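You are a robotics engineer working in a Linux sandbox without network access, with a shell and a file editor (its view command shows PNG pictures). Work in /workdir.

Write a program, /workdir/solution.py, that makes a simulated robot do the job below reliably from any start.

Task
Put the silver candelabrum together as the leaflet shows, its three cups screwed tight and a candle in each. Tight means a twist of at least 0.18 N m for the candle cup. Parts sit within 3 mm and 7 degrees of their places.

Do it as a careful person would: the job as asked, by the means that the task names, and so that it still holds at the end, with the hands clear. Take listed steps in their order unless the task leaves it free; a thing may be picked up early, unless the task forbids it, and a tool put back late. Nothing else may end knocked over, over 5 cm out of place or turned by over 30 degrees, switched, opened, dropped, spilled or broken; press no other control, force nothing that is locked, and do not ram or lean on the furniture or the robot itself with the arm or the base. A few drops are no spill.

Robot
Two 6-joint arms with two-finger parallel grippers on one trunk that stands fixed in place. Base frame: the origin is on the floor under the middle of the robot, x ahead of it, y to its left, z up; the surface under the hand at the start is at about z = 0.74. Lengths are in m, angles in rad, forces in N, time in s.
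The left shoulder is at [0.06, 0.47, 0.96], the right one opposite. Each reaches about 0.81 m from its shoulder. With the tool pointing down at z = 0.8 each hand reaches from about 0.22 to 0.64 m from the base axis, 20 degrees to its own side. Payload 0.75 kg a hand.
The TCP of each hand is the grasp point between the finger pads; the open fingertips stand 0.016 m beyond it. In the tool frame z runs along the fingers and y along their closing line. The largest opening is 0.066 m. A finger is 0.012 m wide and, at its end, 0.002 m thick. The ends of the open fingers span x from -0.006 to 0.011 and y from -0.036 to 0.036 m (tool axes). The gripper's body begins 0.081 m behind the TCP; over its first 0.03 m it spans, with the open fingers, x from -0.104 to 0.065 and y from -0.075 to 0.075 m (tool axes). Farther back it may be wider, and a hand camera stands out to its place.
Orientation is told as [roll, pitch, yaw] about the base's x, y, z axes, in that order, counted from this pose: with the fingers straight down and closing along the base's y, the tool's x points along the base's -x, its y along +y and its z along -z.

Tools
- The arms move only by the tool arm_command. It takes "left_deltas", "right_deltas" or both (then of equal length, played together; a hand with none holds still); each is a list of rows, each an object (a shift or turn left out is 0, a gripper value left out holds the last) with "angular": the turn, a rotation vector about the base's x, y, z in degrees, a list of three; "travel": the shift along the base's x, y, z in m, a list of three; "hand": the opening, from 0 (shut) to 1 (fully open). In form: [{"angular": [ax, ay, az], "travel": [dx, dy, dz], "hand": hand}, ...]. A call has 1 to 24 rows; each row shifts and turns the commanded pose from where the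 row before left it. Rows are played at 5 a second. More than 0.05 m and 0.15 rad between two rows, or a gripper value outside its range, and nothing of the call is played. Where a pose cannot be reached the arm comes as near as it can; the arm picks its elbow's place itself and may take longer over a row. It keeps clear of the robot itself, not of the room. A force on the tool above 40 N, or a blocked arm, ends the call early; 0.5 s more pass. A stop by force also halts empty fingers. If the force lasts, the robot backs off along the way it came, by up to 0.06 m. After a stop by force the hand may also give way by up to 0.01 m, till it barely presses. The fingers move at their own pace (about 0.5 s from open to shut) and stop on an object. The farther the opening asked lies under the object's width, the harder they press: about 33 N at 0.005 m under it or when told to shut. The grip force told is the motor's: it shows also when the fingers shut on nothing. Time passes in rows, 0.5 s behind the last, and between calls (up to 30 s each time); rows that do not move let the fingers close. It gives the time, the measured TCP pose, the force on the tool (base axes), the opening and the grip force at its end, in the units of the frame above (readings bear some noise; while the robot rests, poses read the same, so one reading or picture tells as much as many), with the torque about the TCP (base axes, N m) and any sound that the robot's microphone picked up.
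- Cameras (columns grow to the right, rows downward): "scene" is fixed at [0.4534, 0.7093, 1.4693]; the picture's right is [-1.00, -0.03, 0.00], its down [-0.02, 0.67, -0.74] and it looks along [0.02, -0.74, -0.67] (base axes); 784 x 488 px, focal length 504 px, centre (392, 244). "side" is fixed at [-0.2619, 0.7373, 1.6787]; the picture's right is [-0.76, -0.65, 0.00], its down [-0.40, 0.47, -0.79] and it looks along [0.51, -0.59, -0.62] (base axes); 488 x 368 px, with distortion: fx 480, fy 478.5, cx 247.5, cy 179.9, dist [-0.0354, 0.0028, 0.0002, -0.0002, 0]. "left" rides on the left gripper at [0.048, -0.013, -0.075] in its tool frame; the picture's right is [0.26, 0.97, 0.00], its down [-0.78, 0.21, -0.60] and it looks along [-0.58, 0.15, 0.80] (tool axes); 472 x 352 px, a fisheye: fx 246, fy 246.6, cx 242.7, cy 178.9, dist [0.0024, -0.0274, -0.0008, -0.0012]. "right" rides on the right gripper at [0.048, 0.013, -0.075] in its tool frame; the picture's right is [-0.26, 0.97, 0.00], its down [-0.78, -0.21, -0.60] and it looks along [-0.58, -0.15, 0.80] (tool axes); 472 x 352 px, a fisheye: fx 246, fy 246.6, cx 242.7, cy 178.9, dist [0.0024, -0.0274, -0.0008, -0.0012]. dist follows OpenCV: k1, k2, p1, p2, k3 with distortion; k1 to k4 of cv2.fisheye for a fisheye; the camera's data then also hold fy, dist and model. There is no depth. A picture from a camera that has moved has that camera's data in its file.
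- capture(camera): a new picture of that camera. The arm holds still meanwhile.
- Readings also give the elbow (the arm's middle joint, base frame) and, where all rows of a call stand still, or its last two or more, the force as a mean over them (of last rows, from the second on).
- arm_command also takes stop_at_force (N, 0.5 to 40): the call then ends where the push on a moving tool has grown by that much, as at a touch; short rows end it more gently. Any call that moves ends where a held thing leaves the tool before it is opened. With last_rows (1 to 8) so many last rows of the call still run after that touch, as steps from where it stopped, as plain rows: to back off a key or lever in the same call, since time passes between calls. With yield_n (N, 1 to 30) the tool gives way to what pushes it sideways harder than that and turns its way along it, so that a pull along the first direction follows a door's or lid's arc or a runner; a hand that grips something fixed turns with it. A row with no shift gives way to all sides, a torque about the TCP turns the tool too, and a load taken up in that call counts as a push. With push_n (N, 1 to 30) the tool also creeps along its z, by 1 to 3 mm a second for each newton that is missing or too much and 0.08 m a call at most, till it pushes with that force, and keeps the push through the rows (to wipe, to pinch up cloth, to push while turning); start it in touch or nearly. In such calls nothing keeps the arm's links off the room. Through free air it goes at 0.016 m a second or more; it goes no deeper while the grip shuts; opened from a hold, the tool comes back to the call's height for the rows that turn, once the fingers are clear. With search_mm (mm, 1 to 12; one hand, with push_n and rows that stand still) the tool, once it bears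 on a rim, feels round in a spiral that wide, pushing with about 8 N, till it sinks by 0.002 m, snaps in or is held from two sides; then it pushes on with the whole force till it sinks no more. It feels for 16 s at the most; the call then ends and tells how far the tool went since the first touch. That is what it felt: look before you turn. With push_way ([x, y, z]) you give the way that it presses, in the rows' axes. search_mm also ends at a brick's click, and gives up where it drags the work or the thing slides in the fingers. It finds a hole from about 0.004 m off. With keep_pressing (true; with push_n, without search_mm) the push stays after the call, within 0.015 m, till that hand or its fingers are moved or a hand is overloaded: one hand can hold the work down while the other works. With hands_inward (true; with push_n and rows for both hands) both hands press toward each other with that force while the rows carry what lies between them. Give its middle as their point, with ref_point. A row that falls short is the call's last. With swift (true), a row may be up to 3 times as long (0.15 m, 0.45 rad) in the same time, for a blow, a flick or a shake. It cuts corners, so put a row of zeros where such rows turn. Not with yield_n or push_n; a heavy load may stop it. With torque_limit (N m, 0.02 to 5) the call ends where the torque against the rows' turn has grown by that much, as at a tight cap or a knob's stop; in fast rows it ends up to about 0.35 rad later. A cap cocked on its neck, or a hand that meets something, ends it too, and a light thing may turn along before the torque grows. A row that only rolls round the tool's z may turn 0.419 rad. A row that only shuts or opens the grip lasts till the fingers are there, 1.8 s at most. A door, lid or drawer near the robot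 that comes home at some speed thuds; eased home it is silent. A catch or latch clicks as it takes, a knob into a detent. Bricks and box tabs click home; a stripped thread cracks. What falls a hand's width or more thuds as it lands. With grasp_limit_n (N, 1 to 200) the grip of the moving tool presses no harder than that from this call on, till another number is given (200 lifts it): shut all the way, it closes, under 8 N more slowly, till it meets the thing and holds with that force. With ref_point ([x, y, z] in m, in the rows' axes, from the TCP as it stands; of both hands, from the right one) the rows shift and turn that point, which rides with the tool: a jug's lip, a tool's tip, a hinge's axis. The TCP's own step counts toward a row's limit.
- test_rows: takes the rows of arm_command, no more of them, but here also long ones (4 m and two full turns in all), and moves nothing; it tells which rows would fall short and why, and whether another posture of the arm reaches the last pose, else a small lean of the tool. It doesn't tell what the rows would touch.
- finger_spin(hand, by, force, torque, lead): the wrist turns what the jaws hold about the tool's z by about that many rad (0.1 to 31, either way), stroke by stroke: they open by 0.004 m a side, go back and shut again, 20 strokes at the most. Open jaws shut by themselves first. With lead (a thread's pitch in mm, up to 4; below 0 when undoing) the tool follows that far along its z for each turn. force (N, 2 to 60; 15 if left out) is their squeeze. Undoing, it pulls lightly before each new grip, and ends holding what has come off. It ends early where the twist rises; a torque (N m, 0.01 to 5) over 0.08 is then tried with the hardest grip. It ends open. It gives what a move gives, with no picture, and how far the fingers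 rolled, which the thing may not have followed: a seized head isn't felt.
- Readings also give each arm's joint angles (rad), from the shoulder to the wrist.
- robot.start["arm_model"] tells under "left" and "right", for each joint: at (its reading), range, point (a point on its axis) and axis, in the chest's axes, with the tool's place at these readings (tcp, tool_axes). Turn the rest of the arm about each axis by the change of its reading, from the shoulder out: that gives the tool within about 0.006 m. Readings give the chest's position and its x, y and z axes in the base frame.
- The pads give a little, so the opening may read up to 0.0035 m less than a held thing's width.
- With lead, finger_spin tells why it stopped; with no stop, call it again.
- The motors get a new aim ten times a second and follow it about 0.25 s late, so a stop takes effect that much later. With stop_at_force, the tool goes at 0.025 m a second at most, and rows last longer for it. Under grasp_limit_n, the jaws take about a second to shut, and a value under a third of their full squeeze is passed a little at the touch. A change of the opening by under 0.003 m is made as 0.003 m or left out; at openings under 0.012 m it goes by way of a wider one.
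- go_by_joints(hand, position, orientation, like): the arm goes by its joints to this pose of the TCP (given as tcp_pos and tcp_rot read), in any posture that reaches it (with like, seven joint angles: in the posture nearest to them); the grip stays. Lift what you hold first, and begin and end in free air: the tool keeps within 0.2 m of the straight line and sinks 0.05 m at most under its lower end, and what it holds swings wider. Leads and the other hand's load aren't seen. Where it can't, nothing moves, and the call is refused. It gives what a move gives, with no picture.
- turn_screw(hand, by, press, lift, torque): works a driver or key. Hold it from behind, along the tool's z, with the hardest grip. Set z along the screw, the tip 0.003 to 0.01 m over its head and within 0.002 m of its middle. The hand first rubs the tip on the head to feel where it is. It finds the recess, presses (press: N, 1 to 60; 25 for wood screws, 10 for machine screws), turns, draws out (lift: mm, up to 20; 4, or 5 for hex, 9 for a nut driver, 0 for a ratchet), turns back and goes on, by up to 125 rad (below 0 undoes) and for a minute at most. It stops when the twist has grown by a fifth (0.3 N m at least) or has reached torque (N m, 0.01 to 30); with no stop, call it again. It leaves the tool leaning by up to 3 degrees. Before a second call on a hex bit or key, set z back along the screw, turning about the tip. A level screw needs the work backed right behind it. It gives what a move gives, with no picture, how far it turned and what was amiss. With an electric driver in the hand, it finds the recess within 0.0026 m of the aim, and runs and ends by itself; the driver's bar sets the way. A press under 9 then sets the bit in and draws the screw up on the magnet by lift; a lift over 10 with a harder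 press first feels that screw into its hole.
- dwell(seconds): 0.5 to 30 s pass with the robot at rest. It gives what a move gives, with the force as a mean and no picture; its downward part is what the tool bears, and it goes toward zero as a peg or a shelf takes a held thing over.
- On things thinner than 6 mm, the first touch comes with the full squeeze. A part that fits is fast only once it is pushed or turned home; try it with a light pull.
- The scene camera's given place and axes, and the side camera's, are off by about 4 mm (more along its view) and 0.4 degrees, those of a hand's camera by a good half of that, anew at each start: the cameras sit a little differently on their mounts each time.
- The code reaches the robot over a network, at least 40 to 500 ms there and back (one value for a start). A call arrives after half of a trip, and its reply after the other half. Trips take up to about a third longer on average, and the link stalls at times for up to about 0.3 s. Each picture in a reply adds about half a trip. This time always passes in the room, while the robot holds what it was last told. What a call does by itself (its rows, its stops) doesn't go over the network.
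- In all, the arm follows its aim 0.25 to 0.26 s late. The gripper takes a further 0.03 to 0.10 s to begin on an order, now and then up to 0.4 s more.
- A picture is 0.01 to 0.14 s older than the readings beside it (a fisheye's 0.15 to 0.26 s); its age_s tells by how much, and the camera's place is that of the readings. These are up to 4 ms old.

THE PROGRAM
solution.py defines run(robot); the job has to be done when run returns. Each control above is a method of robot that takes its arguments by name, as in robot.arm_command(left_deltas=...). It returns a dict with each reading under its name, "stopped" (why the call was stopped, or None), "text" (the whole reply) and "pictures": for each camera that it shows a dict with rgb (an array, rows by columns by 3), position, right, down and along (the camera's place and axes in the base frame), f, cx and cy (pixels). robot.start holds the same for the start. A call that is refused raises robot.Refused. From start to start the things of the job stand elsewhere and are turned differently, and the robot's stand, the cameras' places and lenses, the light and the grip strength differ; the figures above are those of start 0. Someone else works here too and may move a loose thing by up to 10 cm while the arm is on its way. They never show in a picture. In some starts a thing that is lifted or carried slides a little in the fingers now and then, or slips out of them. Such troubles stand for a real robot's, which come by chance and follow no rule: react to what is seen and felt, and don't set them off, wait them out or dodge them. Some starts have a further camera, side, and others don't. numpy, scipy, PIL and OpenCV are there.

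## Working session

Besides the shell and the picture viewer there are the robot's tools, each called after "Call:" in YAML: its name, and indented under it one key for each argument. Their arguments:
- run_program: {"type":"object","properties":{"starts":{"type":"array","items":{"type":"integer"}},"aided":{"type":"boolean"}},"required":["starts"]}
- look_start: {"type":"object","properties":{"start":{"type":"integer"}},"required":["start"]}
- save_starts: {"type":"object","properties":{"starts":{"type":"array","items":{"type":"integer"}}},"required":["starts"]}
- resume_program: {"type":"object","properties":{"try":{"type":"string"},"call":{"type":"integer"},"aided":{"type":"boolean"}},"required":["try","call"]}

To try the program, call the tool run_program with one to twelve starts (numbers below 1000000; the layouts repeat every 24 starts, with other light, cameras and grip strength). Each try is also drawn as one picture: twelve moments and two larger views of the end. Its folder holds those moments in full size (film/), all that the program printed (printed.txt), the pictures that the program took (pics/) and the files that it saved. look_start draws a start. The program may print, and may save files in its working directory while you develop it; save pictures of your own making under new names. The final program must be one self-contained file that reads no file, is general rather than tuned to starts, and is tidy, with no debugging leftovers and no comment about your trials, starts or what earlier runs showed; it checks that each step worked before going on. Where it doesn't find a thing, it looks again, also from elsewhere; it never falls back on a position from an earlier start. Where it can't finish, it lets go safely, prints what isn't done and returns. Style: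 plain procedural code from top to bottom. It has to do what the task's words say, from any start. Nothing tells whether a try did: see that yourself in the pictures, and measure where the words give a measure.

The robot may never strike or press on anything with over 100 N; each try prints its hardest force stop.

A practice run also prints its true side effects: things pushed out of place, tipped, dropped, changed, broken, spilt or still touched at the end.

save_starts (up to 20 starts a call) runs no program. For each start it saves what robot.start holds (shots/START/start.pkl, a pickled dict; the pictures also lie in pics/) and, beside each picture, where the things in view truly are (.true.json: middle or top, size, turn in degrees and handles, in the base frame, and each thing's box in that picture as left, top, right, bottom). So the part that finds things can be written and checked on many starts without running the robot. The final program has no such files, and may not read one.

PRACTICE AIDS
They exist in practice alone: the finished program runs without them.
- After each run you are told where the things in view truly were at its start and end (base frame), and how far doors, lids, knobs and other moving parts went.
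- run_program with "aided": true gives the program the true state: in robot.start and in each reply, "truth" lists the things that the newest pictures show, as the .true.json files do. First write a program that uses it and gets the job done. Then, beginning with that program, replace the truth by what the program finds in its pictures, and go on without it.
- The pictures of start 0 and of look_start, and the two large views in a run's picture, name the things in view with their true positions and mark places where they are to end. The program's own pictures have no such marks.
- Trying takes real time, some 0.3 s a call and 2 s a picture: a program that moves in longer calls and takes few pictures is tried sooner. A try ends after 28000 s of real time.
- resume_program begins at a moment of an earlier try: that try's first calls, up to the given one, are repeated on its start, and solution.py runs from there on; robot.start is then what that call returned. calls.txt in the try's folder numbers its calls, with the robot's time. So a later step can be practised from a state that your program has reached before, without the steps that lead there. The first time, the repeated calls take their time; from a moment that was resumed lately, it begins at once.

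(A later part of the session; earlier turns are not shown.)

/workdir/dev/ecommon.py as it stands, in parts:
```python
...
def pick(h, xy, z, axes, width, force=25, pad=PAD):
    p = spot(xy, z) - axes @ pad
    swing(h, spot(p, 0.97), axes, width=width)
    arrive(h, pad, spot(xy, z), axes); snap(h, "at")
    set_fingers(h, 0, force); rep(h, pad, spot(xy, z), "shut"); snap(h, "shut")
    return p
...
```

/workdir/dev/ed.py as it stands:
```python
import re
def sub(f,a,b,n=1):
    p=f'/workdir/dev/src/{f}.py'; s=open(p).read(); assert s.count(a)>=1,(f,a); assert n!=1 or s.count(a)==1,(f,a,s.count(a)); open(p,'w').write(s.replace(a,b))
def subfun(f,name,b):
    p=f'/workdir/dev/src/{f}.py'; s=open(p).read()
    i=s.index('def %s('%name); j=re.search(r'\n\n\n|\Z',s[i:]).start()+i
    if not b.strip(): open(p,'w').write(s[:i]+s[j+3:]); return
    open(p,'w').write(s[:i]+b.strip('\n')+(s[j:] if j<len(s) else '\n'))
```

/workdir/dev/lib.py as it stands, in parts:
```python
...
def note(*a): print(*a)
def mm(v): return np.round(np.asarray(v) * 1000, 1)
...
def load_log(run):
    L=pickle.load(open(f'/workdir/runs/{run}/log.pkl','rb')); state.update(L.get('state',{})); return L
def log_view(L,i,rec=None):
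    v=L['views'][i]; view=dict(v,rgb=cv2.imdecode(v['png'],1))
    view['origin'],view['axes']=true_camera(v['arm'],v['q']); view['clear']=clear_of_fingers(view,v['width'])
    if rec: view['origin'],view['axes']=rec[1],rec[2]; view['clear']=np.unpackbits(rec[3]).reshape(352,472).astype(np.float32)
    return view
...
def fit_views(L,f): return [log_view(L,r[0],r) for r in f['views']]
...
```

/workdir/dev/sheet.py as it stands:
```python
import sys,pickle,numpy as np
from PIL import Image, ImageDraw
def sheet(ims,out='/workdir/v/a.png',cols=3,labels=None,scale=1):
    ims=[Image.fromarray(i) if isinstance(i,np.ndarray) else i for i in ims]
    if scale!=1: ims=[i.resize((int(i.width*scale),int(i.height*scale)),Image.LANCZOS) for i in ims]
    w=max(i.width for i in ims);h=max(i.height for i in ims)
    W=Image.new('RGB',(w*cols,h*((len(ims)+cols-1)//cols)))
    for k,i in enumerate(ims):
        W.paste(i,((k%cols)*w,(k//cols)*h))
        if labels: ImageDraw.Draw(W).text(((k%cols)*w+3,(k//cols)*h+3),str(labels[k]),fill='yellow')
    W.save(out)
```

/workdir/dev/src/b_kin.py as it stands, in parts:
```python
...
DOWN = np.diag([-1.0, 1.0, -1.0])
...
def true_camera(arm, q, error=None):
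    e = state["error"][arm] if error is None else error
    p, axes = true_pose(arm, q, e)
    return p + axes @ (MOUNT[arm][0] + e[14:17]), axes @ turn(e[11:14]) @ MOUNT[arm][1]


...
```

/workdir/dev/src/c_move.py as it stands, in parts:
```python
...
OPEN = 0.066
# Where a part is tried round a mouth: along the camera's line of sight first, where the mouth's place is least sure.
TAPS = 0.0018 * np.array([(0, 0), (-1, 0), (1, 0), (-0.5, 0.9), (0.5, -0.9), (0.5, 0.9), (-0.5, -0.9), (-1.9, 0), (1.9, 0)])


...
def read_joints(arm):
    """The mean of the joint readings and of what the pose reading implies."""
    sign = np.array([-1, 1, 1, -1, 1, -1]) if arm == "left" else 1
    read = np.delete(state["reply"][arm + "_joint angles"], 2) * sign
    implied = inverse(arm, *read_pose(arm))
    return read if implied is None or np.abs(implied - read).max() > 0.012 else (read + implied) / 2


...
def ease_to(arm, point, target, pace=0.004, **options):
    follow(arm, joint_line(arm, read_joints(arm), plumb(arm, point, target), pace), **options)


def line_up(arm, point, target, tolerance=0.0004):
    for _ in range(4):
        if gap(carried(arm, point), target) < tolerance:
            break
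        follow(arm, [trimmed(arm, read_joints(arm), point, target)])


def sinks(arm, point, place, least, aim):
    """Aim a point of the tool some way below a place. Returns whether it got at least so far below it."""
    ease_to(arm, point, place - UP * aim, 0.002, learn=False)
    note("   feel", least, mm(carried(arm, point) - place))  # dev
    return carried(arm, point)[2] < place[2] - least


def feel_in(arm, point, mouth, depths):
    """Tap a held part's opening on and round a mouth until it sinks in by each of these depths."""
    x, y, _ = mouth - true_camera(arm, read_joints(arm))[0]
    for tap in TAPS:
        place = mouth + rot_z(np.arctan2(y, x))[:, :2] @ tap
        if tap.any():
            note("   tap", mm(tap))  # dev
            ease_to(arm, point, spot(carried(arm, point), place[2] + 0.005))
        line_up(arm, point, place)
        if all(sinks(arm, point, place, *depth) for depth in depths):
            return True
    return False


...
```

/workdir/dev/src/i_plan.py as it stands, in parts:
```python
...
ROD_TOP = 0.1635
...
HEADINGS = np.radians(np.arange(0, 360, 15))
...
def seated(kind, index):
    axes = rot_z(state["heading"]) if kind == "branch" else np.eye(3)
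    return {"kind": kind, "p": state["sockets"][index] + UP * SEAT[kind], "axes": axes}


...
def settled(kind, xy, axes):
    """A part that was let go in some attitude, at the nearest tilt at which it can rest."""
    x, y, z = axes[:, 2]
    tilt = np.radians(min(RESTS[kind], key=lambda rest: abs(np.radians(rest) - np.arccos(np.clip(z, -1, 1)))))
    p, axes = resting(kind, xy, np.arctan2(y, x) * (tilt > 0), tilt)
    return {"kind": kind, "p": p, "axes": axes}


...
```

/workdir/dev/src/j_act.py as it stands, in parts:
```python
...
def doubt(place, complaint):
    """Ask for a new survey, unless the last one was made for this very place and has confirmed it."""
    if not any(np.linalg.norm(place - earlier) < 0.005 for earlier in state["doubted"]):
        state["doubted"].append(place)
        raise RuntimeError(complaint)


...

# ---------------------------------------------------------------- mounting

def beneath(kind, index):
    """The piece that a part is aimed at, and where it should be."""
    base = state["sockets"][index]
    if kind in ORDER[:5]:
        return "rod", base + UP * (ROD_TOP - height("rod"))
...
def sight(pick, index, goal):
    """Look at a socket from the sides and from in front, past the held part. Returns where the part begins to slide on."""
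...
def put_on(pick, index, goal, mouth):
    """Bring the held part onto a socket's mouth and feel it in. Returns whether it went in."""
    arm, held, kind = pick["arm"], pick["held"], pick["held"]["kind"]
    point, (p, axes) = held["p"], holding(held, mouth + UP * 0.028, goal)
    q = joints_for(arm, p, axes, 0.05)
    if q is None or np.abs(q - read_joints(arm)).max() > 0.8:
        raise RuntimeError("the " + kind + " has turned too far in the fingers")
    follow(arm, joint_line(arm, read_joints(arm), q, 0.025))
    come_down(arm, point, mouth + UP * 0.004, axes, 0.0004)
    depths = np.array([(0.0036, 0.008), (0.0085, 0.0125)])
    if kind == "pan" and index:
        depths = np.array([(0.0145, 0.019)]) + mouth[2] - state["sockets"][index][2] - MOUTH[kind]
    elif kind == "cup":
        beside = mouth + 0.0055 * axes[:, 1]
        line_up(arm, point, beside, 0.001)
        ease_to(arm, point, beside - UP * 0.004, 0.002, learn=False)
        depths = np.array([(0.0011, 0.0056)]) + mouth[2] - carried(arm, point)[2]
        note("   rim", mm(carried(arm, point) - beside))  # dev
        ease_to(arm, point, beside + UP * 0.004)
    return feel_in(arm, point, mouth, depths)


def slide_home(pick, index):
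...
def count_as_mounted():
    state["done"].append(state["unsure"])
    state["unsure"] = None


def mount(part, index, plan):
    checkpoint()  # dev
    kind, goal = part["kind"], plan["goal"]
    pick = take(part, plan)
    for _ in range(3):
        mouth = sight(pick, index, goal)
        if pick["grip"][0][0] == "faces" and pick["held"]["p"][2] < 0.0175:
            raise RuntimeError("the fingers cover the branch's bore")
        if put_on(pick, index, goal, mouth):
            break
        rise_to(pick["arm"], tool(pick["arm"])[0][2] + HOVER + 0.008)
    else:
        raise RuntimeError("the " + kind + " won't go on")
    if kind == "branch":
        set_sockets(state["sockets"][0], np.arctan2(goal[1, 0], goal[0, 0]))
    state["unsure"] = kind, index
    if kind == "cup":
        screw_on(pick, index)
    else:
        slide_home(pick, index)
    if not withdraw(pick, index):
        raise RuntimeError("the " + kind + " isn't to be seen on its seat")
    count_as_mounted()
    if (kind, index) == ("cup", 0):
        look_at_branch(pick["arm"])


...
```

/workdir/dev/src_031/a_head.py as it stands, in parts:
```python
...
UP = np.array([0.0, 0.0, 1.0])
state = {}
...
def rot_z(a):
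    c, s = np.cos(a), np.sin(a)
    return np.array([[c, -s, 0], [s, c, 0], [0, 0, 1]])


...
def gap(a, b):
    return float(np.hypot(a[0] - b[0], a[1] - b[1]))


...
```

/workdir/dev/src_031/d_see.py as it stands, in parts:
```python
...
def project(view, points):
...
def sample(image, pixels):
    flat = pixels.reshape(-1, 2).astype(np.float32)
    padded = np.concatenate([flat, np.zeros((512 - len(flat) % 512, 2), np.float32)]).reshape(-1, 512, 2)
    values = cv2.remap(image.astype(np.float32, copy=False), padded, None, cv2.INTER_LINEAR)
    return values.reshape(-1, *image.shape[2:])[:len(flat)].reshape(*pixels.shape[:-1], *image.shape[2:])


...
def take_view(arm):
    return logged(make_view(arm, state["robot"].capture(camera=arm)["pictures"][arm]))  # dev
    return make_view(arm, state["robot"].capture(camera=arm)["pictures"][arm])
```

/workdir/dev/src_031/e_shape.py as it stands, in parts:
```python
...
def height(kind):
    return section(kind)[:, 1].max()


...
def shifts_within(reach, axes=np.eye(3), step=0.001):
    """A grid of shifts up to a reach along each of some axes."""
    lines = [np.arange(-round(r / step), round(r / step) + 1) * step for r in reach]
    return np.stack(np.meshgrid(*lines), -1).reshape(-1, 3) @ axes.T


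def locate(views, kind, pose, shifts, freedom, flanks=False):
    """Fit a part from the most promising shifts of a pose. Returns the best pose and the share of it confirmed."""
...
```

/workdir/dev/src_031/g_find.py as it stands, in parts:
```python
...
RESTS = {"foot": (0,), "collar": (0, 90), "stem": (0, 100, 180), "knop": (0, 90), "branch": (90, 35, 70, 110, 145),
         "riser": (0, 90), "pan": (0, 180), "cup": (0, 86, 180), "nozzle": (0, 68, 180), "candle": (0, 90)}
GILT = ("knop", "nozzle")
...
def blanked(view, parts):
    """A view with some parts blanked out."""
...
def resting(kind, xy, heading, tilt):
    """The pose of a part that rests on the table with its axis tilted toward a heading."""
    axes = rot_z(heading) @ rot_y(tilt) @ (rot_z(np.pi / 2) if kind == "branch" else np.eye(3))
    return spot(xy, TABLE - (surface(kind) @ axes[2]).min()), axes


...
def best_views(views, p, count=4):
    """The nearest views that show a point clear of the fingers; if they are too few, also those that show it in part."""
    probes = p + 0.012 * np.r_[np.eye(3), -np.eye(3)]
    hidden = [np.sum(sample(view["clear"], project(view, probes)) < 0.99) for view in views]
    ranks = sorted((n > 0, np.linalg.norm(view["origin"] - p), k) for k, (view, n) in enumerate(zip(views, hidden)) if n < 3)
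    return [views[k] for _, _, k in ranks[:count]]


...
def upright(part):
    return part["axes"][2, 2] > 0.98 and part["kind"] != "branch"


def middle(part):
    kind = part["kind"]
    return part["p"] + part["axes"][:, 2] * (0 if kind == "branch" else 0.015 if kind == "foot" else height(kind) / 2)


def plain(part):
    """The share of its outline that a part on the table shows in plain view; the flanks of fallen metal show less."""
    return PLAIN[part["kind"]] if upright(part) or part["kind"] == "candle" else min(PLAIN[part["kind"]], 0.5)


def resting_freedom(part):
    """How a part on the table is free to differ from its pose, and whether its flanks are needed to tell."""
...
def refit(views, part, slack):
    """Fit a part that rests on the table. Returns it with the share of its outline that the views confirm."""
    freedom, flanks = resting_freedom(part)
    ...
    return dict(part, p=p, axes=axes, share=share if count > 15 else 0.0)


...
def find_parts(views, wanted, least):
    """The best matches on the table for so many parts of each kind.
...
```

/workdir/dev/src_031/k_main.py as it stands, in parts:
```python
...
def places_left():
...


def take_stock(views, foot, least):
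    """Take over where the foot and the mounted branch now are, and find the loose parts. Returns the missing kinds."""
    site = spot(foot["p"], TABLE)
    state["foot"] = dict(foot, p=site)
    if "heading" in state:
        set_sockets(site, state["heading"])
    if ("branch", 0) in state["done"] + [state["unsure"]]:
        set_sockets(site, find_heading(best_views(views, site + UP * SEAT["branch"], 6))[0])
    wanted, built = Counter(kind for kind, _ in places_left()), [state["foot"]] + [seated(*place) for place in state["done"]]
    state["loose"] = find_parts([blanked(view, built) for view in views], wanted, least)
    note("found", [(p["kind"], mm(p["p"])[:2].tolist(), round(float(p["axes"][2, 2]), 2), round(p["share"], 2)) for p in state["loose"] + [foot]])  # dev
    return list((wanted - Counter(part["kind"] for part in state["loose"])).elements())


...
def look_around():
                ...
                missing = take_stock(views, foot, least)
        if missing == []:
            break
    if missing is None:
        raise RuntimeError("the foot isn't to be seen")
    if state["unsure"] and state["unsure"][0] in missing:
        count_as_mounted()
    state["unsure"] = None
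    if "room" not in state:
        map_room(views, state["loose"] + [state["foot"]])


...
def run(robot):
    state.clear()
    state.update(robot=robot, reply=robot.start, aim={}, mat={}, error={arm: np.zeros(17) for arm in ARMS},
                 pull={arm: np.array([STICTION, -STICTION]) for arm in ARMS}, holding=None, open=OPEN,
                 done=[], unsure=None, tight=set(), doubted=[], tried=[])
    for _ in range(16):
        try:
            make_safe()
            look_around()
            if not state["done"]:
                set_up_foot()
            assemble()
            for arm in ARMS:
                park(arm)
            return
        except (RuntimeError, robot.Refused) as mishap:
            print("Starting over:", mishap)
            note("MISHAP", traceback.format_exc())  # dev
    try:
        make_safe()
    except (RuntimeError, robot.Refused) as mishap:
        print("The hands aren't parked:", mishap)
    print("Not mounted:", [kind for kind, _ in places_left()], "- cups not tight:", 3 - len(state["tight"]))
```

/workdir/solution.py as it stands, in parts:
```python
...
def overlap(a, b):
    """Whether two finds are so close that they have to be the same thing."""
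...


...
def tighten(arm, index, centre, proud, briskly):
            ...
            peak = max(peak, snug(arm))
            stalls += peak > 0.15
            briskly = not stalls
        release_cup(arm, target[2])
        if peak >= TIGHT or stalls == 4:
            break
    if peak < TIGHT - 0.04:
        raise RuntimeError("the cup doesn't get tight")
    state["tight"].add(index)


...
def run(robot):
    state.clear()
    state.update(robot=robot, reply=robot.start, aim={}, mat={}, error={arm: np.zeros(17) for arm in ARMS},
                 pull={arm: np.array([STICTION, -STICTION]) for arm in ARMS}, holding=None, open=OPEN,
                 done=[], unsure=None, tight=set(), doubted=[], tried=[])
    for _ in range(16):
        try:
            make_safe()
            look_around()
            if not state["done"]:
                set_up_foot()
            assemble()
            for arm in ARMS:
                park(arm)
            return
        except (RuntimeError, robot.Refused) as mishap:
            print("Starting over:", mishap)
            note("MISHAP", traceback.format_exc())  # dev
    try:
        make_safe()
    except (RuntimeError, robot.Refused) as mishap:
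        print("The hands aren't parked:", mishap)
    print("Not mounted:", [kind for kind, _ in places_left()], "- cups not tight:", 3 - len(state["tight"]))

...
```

View /workdir/v/a.png

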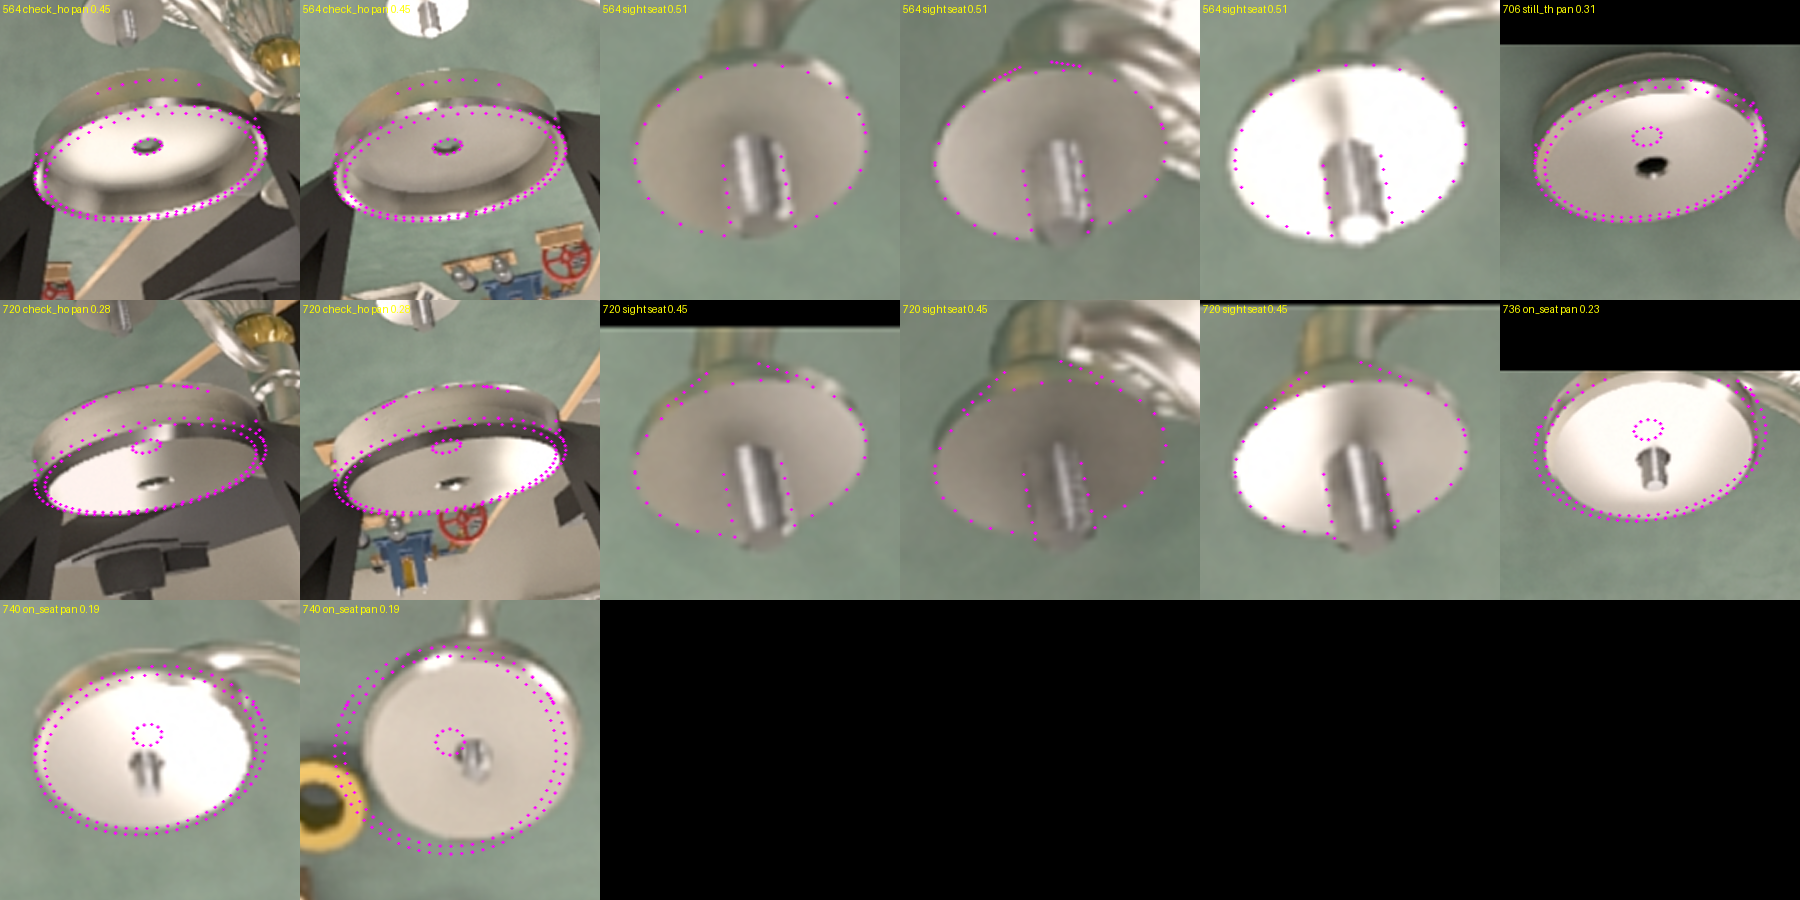

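```bash
cd /workdir && for f in runs/0{29,30,31,32}_*/out.txt; do awk -v f=$f '/ take /{k=$0} / sight /{s=$0} / rim /{gsub(/[][]/," "); if ($NF<-2) {print f; print s; print; n=4; next}} n>0{print; n--}' $f; done | cut -c1-130 | head -70
cat > /tmp/v12.py <<'EOF'
exec(open('/workdir/dev/lib.py').read())
def keep(*a): pass
for run in ('032_start87','032_start94','032_start77','032_start82','031_start71'):
    L=load_log(run); out=[]
    for f in L['fits']:
        if f['kind']=='pan' and 'still_there' in f['who']:
            V=fit_views(L,f); r=[]
            for tilt in (0,np.pi):
                p,axes=resting('pan',f['pose'][0],0,tilt); part=dict(kind='pan',p=p,axes=axes)
                r.append(round(locate(V,'pan',(p,axes),shifts_within([0.004,0.004,0]),*resting_freedom(part))[1],2))
            out.append((f['call'],r))
    print(run,out)
    idx=[i for i,v in enumerate(L['views']) if (614<v['call']<=687 if run.endswith('87') else v['call']<=76)]
    V=[log_view(L,i) for i in idx]
    places=[(0.4566,-0.1281),(0.4335,-0.282)] if run.endswith('87') else [p['p'][:2] for p in list(L['ckpt'].values())[0]['loose'] if p['kind']=='pan']
    for xy in places:
        r=[]
        for tilt in (0,np.pi):
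            p,axes=resting('pan',xy,0,tilt); part=dict(kind='pan',p=p,axes=axes); near=best_views(V,middle(part))
            part=refit(near,refit(near,part,0.005),0.003)
            h=part['p']+0.002*(tilt==0)*UP; a=np.linspace(0,6.28,12)
            ring=lambda r:h+r*np.c_[np.cos(a),np.sin(a),0*a]
            c=np.mean([np.linalg.norm(sample(v['rgb'],project(v,ring(0.001))).mean(0)-np.median(sample(v['rgb'],project(v,ring(0.006))),0)) for v in near])
            r.append((round(part['share'],2),round(c)))
        print('   survey',r)
EOF
python3 /tmp/v12.py
```

```text
runs/029_start58/out.txt
 996.8  531    sight (-3, 3) pan [ 0.6 -0.4 -0.5] 0.42
1004.7  537    rim   0.3  0.2 -3.1 
1011.3  543    feel 0.0 [ 0.  -0.  -1.9]
1019.6  545    started [-0.3  0.1 -0.6] 0.06 0.0323
1034.0  554    stroke True 2.79 0.06 0.0315 [-0.7 -0.4  2. ] [-0.5 -0.6  1.2]
1044.4  559    stroke True 2.8 0.04 0.0323 [-0.3  0.  -0.8] [-0.5  0.8 -1. ]
runs/029_start60/out.txt
1080.1  544    sight (-3, 3) pan [ 0.5  0.7 -0.6] 0.47
1092.0  555    rim  -1.  -0.6 -2.1 
1098.5  561    feel 0.0 [ 2.   2.4 -1.6]
1107.1  563    started [-2.7 -2.6 -6.6] 0.03 0.0321
1121.9  572    stroke True 2.8 0.03 0.0317 [-0.  -1.1  0. ] [ 0.3 -0.6  0.1]
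1134.8  580    stroke True 2.8 0.01 0.0323 [ 2.2 -0.6  1.9] [-0.1  1.4  1.8]
runs/030_start63/out.txt
1523.1  757    sight (-3, 3) pan [-0.1 -0.  -0.1] 0.18
1533.8  765    rim   0.8 -1.2 -3.6 
1538.9  769    feel 0.0 [ 0.1  0.6 -1.4]
1547.6  771    started [-0.  -0.4 -1.9] 0.11 0.0315
1565.4  781    stroke True 2.8 0.07 0.0322 [ 0.3 -0.4 -0.8] [ 0.5  0.8 -2.3]
1578.6  788    stroke True 2.8 0.04 0.0315 [-0.9  0.2  1.3] [-0.1  0.8  2. ]
runs/030_start63/out.txt
1680.0  846    sight (-3, 3) pan [ 1.6 -0.3  0.2] 0.52
1691.8  855    rim   0.4  0.1 -3.2 
1698.9  861    feel 0.0 [-0.7 -0.3 -3.7]
1707.6  863    started [-0.4 -1.2 -4.3] 0.05 0.0315
1723.0  870    stroke True 2.81 0.07 0.0322 [-0.  -0.8 -2.5] [-0.3 -0.8 -0.7]
1736.4  877    stroke True 2.8 0.08 0.0322 [0.1 0.6 1.9] [0.7 0.5 1.9]
runs/030_start63/out.txt
1833.1  931    sight (-3, 3) pan [2.5 8.3 0. ] 0.38
1845.3  941    rim  -0.6 -0.3 -7.  
1851.0  944    feel 0.0 [ 0.2 -2.9 -2.2]
1859.7  946    started [-3.6  1.3 -2.3] 0.01 0.0315
1872.7  951    stroke True 2.81 0.02 0.0325 [-1.1 -0.3  3.3] [ 0.  -0.2  4.8]
1889.0  961    stroke True 2.79 0.03 0.0315 [-0.1 -1.2  4. ] [1.8 0.6 4.2]
runs/030_start64/out.txt
 719.8  390    sight (-3, 3) pan [-1.2  0.8  0. ] 0.45
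 726.7  395    rim  -0.2 -0.7 -3.3 
 733.5  401    feel 0.0 [ 0.7 -0.4 -1.8]
 742.1  403    started [ 0.1  0.7 -1.8] 0.06 0.0313
 756.0  410    stroke True 2.8 0.01 0.0324 [ 0.4 -0.   2.2] [0.4 0.5 1.1]
 770.9  418    stroke True 2.81 0.02 0.0316 [-0.6 -0.4  0.7] [-0.5  0.1 -1.2]
runs/030_start79/out.txt
1372.6  746    sight (-3, 3) pan [ 0.6 -0.2 -0.2] 0.51
1380.1  752    rim   0.8 -0.4 -2.5 
1386.3  758    feel 0.0 [ 0.1 -0.2 -3.9]
1394.8  760    started [-0.5 -0.3 -3.5] 0.08 0.0317
1409.0  767    stroke True 2.79 0.03 0.0326 [0.2 0.1 1.9] [ 0.3  0.5 -1.1]
1420.9  773    stroke True 2.78 0.06 0.0317 [0.5 0.2 0.2] [ 0.1  1.9 -3.5]
runs/030_start83/out.txt
1167.4  519    sight (-3, 3) pan [ 0.5 -0.4 -1.1] 0.51
1180.7  527    rim   1.  -0.7 -2.6 
1187.3  531    feel 0.0 [-1.1  0.2 -2.3]
1196.7  533    started [ 0.7 -1.6 -1.5] 0.08 0.0315
1211.3  539    stroke True 2.81 0.05 0.0325 [1.5 0.3 2. ] [-0.6  3.7  1. ]
1226.8  546    stroke True 2.79 0.02 0.0315 [-1.4 -0.   0.5] [-1.2  1.4 -3.5]
runs/031_start67/out.txt
1862.5  782    sight (-3, 3) pan [ 0.5 -0.4 -0.2] 0.31
1877.2  791    rim   1.1  0.2 -2.4 
1885.6  797    feel 0.0 [ 0.6  0.4 -3.3]
1895.0  799    started [-1.2  0.9 -3.2] 0.03 0.0315
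1915.8  809    stroke True 2.82 0.08 0.0325 [-0.4 -0.2  2. ] [-0.7  0.5 -0.5]
1932.2  816    stroke True 2.79 0.03 0.0318 [0.2 0.5 2.6] [ 0.7  5.6 -1.1]
runs/031_start70/out.txt
1309.2  637    sight (-3, 3) pan [ 1.2 -1.1  0.1] 0.44
1320.2  645    rim  -0.3  0.6 -2.9 
1327.5  651    feel 0.0 [-0.6  0.3 -3.6]
1336.2  653    started [-0.3  0.3 -2.2] 0.07 0.0314
1349.2  659    stroke True 2.81 0.02 0.0328 [-0.5 -0.3  2.5] [0.3 1.5 2. ]
1363.4  666    stroke True 2.8 0.03 0.0316 [-0.9  0.6  0.4] [ 0.3  1.3 -5. ]
032_start87 [(96, [0.59, 0.25]), (528, [0.67, 0.32]), (551, [0.66, 0.27]), (706, [0.29, 0.22]), (951, [0.62, 0.36])]
   survey [(0.35, 208), (0.25, 136)]
   survey [(0.42, 134), (0.29, 25)]
032_start94 [(155, [0.54, 0.34]), (171, [0.56, 0.27]), (371, [0.6, 0.36]), (395, [0.56, 0.3]), (422, [0.56, 0.28])]
   survey [(0.49, 184), (0.33, 134)]
   survey [(0.47, 154), (0.34, 62)]
   survey [(0.39, 177), (0.28, 93)]
032_start77 [(193, [0.6, 0.24]), (413, [0.56, 0.31]), (441, [0.48, 0.33]), (467, [0.52, 0.27])]
   survey [(0.5, 141), (0.31, 77)]
   survey [(0.48, 216), (0.3, 9)]
   survey [(0.43, 145), (0.32, 75)]
032_start82 [(94, [0.58, 0.37]), (147, [0.62, 0.32]), (314, [0.65, 0.32]), (342, [0.63, 0.33]), (372, [0.65, 0.36])]
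   survey [(0.55, 214), (0.33, 141)]
   survey [(0.52, 209), (0.34, 77)]
   survey [(0.48, 143), (0.34, 71)]
031_start71 [(113, [0.61, 0.27]), (267, [0.56, 0.31]), (577, [0.58, 0.32]), (604, [0.46, 0.24]), (630, [0.57, 0.32])]
   survey [(0.45, 151), (0.3, 87)]
   survey [(0.43, 177), (0.24, 61)]
   survey [(0.43, 102), (0.28, 18)]
```

```bash
cd /workdir && cp -r dev/src dev/src_032 && python3 - <<'EOF'
exec(open('dev/ed.py').read())
sub('c_move','''# Where a part is tried round a mouth: along the camera's line of sight first, where the mouth's place is least sure.
TAPS = 0.0018 * np.array([(0, 0), (-1, 0), (1, 0), (-0.5, 0.9), (0.5, -0.9), (0.5, 0.9), (-0.5, -0.9), (-1.9, 0), (1.9, 0)])
''','')
subfun('c_move','feel_in','')
sub('j_act','''# ---------------------------------------------------------------- mounting
''','''# ---------------------------------------------------------------- mounting

# Where a part is tried round a mouth: along the camera's line of sight first, where the mouth's place is least sure.
TAPS = 0.0016 * np.array([(0, 0), (1, 0), (-1, 0), (0.5, 0.9), (0.5, -0.9), (-0.5, 0.9), (-0.5, -0.9), (2, 0), (-2, 0)])

''')
sub('j_act','''    """Bring the held part onto a socket's mouth and feel it in. Returns whether it went in."""''','''    """Bring the held part onto a socket's mouth and press it lightly. Returns whether it sank in.

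    The depths are pairs: how far it must sink when it is aimed so far down. A cup sinks little, so it feels for the rim first.
    """''')
sub('j_act','''        ease_to(arm, point, beside + UP * 0.004)
    return feel_in(arm, point, mouth, depths)
''','''        ease_to(arm, point, beside + UP * 0.004)
        line_up(arm, point, mouth)
    return all(sinks(arm, point, mouth, *depth) for depth in depths)
''')
sub('j_act','''    for _ in range(3):
        mouth = sight(pick, index, goal)
''','''    for tap in TAPS:
        mouth = sight(pick, index, goal)
        x, y, _ = mouth - true_camera(pick["arm"], read_joints(pick["arm"]))[0]
        if tap.any(): note("   tap", mm(tap))  # dev
''')
sub('j_act','''        if put_on(pick, index, goal, mouth):''','''        if put_on(pick, index, goal, mouth + rot_z(np.arctan2(y, x))[:, :2] @ tap):''')
subfun('j_act','still_there','''
def bore_contrast(view, centre):
    """How much a spot differs in colour from a level ring round it."""
    ring = np.stack([np.cos(HEADINGS), np.sin(HEADINGS), 0 * HEADINGS], 1)
    inside, around = (np.median(sample(view["rgb"], project(view, centre + r * ring)), axis=0) for r in (0.001, 0.006))
    return np.linalg.norm(inside - around)


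def still_there(arm, part):
    """A part as the hand above it sees it. Only the height of its bore tells an overturned pan from an upright one."""
    views, kind, offset = [take_view(arm)], part["kind"], 0.0
    if kind == "foot":
        kind, offset = "rod", UP * (ROD_TOP - height("rod"))
    model = settled(kind, part["p"], np.eye(3)) if kind == "pan" else part
    (p, axes), share = locate(views, kind, (model["p"] + offset, model["axes"]), shifts_within([0.01, 0.01, 0]),
                              *resting_freedom(model))
    note("   there", mm(p - offset - model["p"]), round(share, 2))  # dev
    if share < 0.52 * plain(part):
        doubt(part["p"], "the " + part["kind"] + " isn't where it was")
        return part
    if kind != "pan":
        return dict(part, p=p - offset, axes=axes)
    overturned = share < 0.42 and bore_contrast(views[0], p + UP * height(kind)) > bore_contrast(views[0], p + UP * 0.002)
    state["overturned"] = [place for place in state["overturned"] if gap(place, p) > 0.02]
    if overturned == upright(part):
        state["overturned"] += [p] * overturned
        raise RuntimeError("the pan is the other way up")
    return dict(part, p=p + part["p"][2] * UP - model["p"][2] * UP)
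''')
sub('k_main','''    wanted, built = Counter(kind for kind, _ in places_left()), [state["foot"]] + [seated(*place) for place in state["done"]]
    state["loose"] = find_parts([blanked(view, built) for view in views], wanted, least)
''','''    wanted = Counter(kind for kind, _ in places_left())
    built = [state["foot"]] + [seated(*place) for place in state["done"] + [state["unsure"]] if place]
    state["loose"] = find_parts([blanked(view, built) for view in views], wanted, least)
    for part, place in itertools.product(state["loose"], state["overturned"]):
        if part["kind"] == "pan" and gap(part["p"], place) < 0.02:
            part.update(settled("pan", place, DOWN))
''')
sub('k_main','''    state["unsure"] = None
    if "room" not in state:''','''    if "room" not in state:''')
sub('k_main','''doubted=[], tried=[])''','''doubted=[], tried=[], overturned=[])''')
sub('g_find','''"pan": (0, 180), "cup"''','''"pan": (0, 180), "cup"''')
EOF
grep -n '"unsure"' dev/src/*.py | cut -c1-170
cat > /tmp/v12.py <<'EOF'
exec(open('/workdir/dev/lib.py').read())
for run in ('032_start87','032_start94','032_start77','032_start82','031_start71','032_start85','032_start93'):
    L=load_log(run); out=[]
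    for f in L['fits']:
        if f['kind']=='pan' and 'still_there' in f['who']:
            V=fit_views(L,f); p=f['pose'][0]
            out.append((f['call'],round(f['share'],2),round(bore_contrast(V[0],p+UP*0.002)),round(bore_contrast(V[0],p+UP*0.01))))
    print(run,out)
EOF
python3 /tmp/v12.py
```

```text
dev/src/j_act.py:366:    state["done"].append(state["unsure"])
dev/src/j_act.py:367:    state["unsure"] = None
dev/src/j_act.py:387:    state["unsure"] = kind, index
dev/src/k_main.py:14:    if ("branch", 0) in state["done"] + [state["unsure"]]:
dev/src/k_main.py:17:    built = [state["foot"]] + [seated(*place) for place in state["done"] + [state["unsure"]] if place]
dev/src/k_main.py:28:    kind, index = state["unsure"]
dev/src/k_main.py:39:    tallest = max((seated(*place)["p"][2] + height(place[0]) for place in state["done"] + [state["unsure"]]
dev/src/k_main.py:50:            if state["unsure"] and unsure_part_mounted(views):
dev/src/k_main.py:57:    if state["unsure"] and state["unsure"][0] in missing:
032_start87 [(96, 0.58, 110, 4), (528, 0.67, 187, 13), (551, 0.66, 231, 7), (706, 0.31, 1, 271), (951, 0.63, 163, 170)]
032_start94 [(155, 0.54, 106, 9), (171, 0.56, 211, 8), (371, 0.6, 113, 6), (395, 0.56, 116, 5), (422, 0.56, 65, 70)]
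032_start77 [(193, 0.6, 86, 4), (413, 0.55, 276, 208), (441, 0.48, 156, 3), (467, 0.53, 296, 25)]
032_start82 [(94, 0.54, 217, 2), (147, 0.59, 117, 6), (314, 0.64, 215, 11), (342, 0.63, 287, 15), (372, 0.65, 118, 5)]
031_start71 [(113, 0.6, 291, 169), (267, 0.56, 107, 4), (577, 0.58, 137, 112), (604, 0.46, 230, 12), (630, 0.58, 180, 165)]
032_start85 [(455, 0.57, 100, 1), (480, 0.61, 172, 136), (503, 0.63, 170, 155)]
032_start93 [(98, 0.6, 169, 5), (376, 0.56, 171, 7), (404, 0.55, 105, 3), (432, 0.55, 244, 217)]
```

```bash
cd /workdir && python3 - <<'EOF'
exec(open('dev/ed.py').read())
sub('j_act','''    overturned = share < 0.42 and bore_contrast(views[0], p + UP * height(kind)) > bore_contrast(views[0], p + UP * 0.002)
    state["overturned"] = [place for place in state["overturned"] if gap(place, p) > 0.02]
    if overturned == upright(part):
        state["overturned"] += [p] * overturned
        raise RuntimeError("the pan is the other way up")
    return dict(part, p=p + part["p"][2] * UP - model["p"][2] * UP)
''','''    if share < 0.45 and bore_contrast(views[0], p + UP * height(kind)) > 2 * bore_contrast(views[0], p + UP * 0.002):
        axes = DOWN
    state["corrected"] = [pan for pan in state["corrected"] if not overlap(pan, part)]
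    if axes[2, 2] * part["axes"][2, 2] < 0:
        state["corrected"].append(settled(kind, p, axes))
        raise RuntimeError("the pan is the other way up")
    return dict(part, p=p + UP * (part["p"] - model["p"]))
''')
sub('k_main','''    for part, place in itertools.product(state["loose"], state["overturned"]):
        if part["kind"] == "pan" and gap(part["p"], place) < 0.02:
            part.update(settled("pan", place, DOWN))
''','''    for part, pan in itertools.product(state["loose"], state["corrected"]):
        if part["kind"] == "pan" and overlap(part, pan):
            part.update(pan)
''')
sub('k_main','overturned=[])','corrected=[])')
sub('k_main','''    print("Not mounted:"''','''    print("Not mounted:"''')
sub('j_act','''    state["done"].append(state["unsure"])
''','''    print("Mounted: %s on socket %d" % state["unsure"])
    state["done"].append(state["unsure"])
''')
sub('j_act','''    state["tight"].add(index)
''','''    print("Tight: cup on socket %d, twist read %.2f N m" % (index, peak))
    state["tight"].add(index)
''')
EOF
cat > dev/final.sh <<'EOF'
#!/bin/bash
cd /workdir; cat dev/src/[a-z]_*.py | grep -v '# dev$' > solution.py; python3 -m py_compile solution.py; python3 dev/lint.py solution.py; wc -l solution.py
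EOF
ls dev/src/[a-z]_*.py; bash dev/final.sh; grep -n "note(\|mm(\|keep(\|checkpoint\|traceback\|logged\|open(" solution.py; awk 'length>135' solution.py | wc -l; sed -n '/^def take_view/,/^$/p' solution.py; python3 -m pyflakes solution.py 2>/dev/null | head; cat dev/lint.py
```

```text
dev/src/a_head.py
dev/src/b_kin.py
dev/src/c_move.py
dev/src/d_see.py
dev/src/e_shape.py
dev/src/f_survey.py
dev/src/g_find.py
dev/src/h_room.py
dev/src/i_plan.py
dev/src/j_act.py
dev/src/k_main.py
undefined set()
unused {'run'}
2194 solution.py
0
def take_view(arm):
    return make_view(arm, state["robot"].capture(camera=arm)["pictures"][arm])

import ast,builtins,sys
src=open(sys.argv[1] if len(sys.argv)>1 else '/workdir/solution.py').read(); t=ast.parse(src)
defined=set(dir(builtins)); used=set()
for n in ast.walk(t):
    if isinstance(n,(ast.FunctionDef,ast.ClassDef)): defined.add(n.name)
    elif isinstance(n,ast.arg): defined.add(n.arg)
    elif isinstance(n,ast.alias): defined.add((n.asname or n.name).split('.')[0])
    elif isinstance(n,ast.ExceptHandler) and n.name: defined.add(n.name)
    elif isinstance(n,ast.Name): (used if isinstance(n.ctx,ast.Load) else defined).add(n.id)
print('undefined',used-defined)
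top={n.name for n in t.body if isinstance(n,ast.FunctionDef)}|{x.id for n in t.body if isinstance(n,ast.Assign) for x in n.targets if isinstance(x,ast.Name)}
print('unused',top-used)
import symtable
def walk(s):
    for c in s.get_children():
        for y in c.get_symbols():
            if y.is_global() and y.is_referenced() and y.get_name() not in G: print('global?',c.get_name(),y.get_name())
        walk(c)
S=symtable.symtable(src,'s','exec'); G={y.get_name() for y in S.get_symbols() if y.is_assigned() or y.is_imported()}|set(dir(builtins)); walk(S)
```

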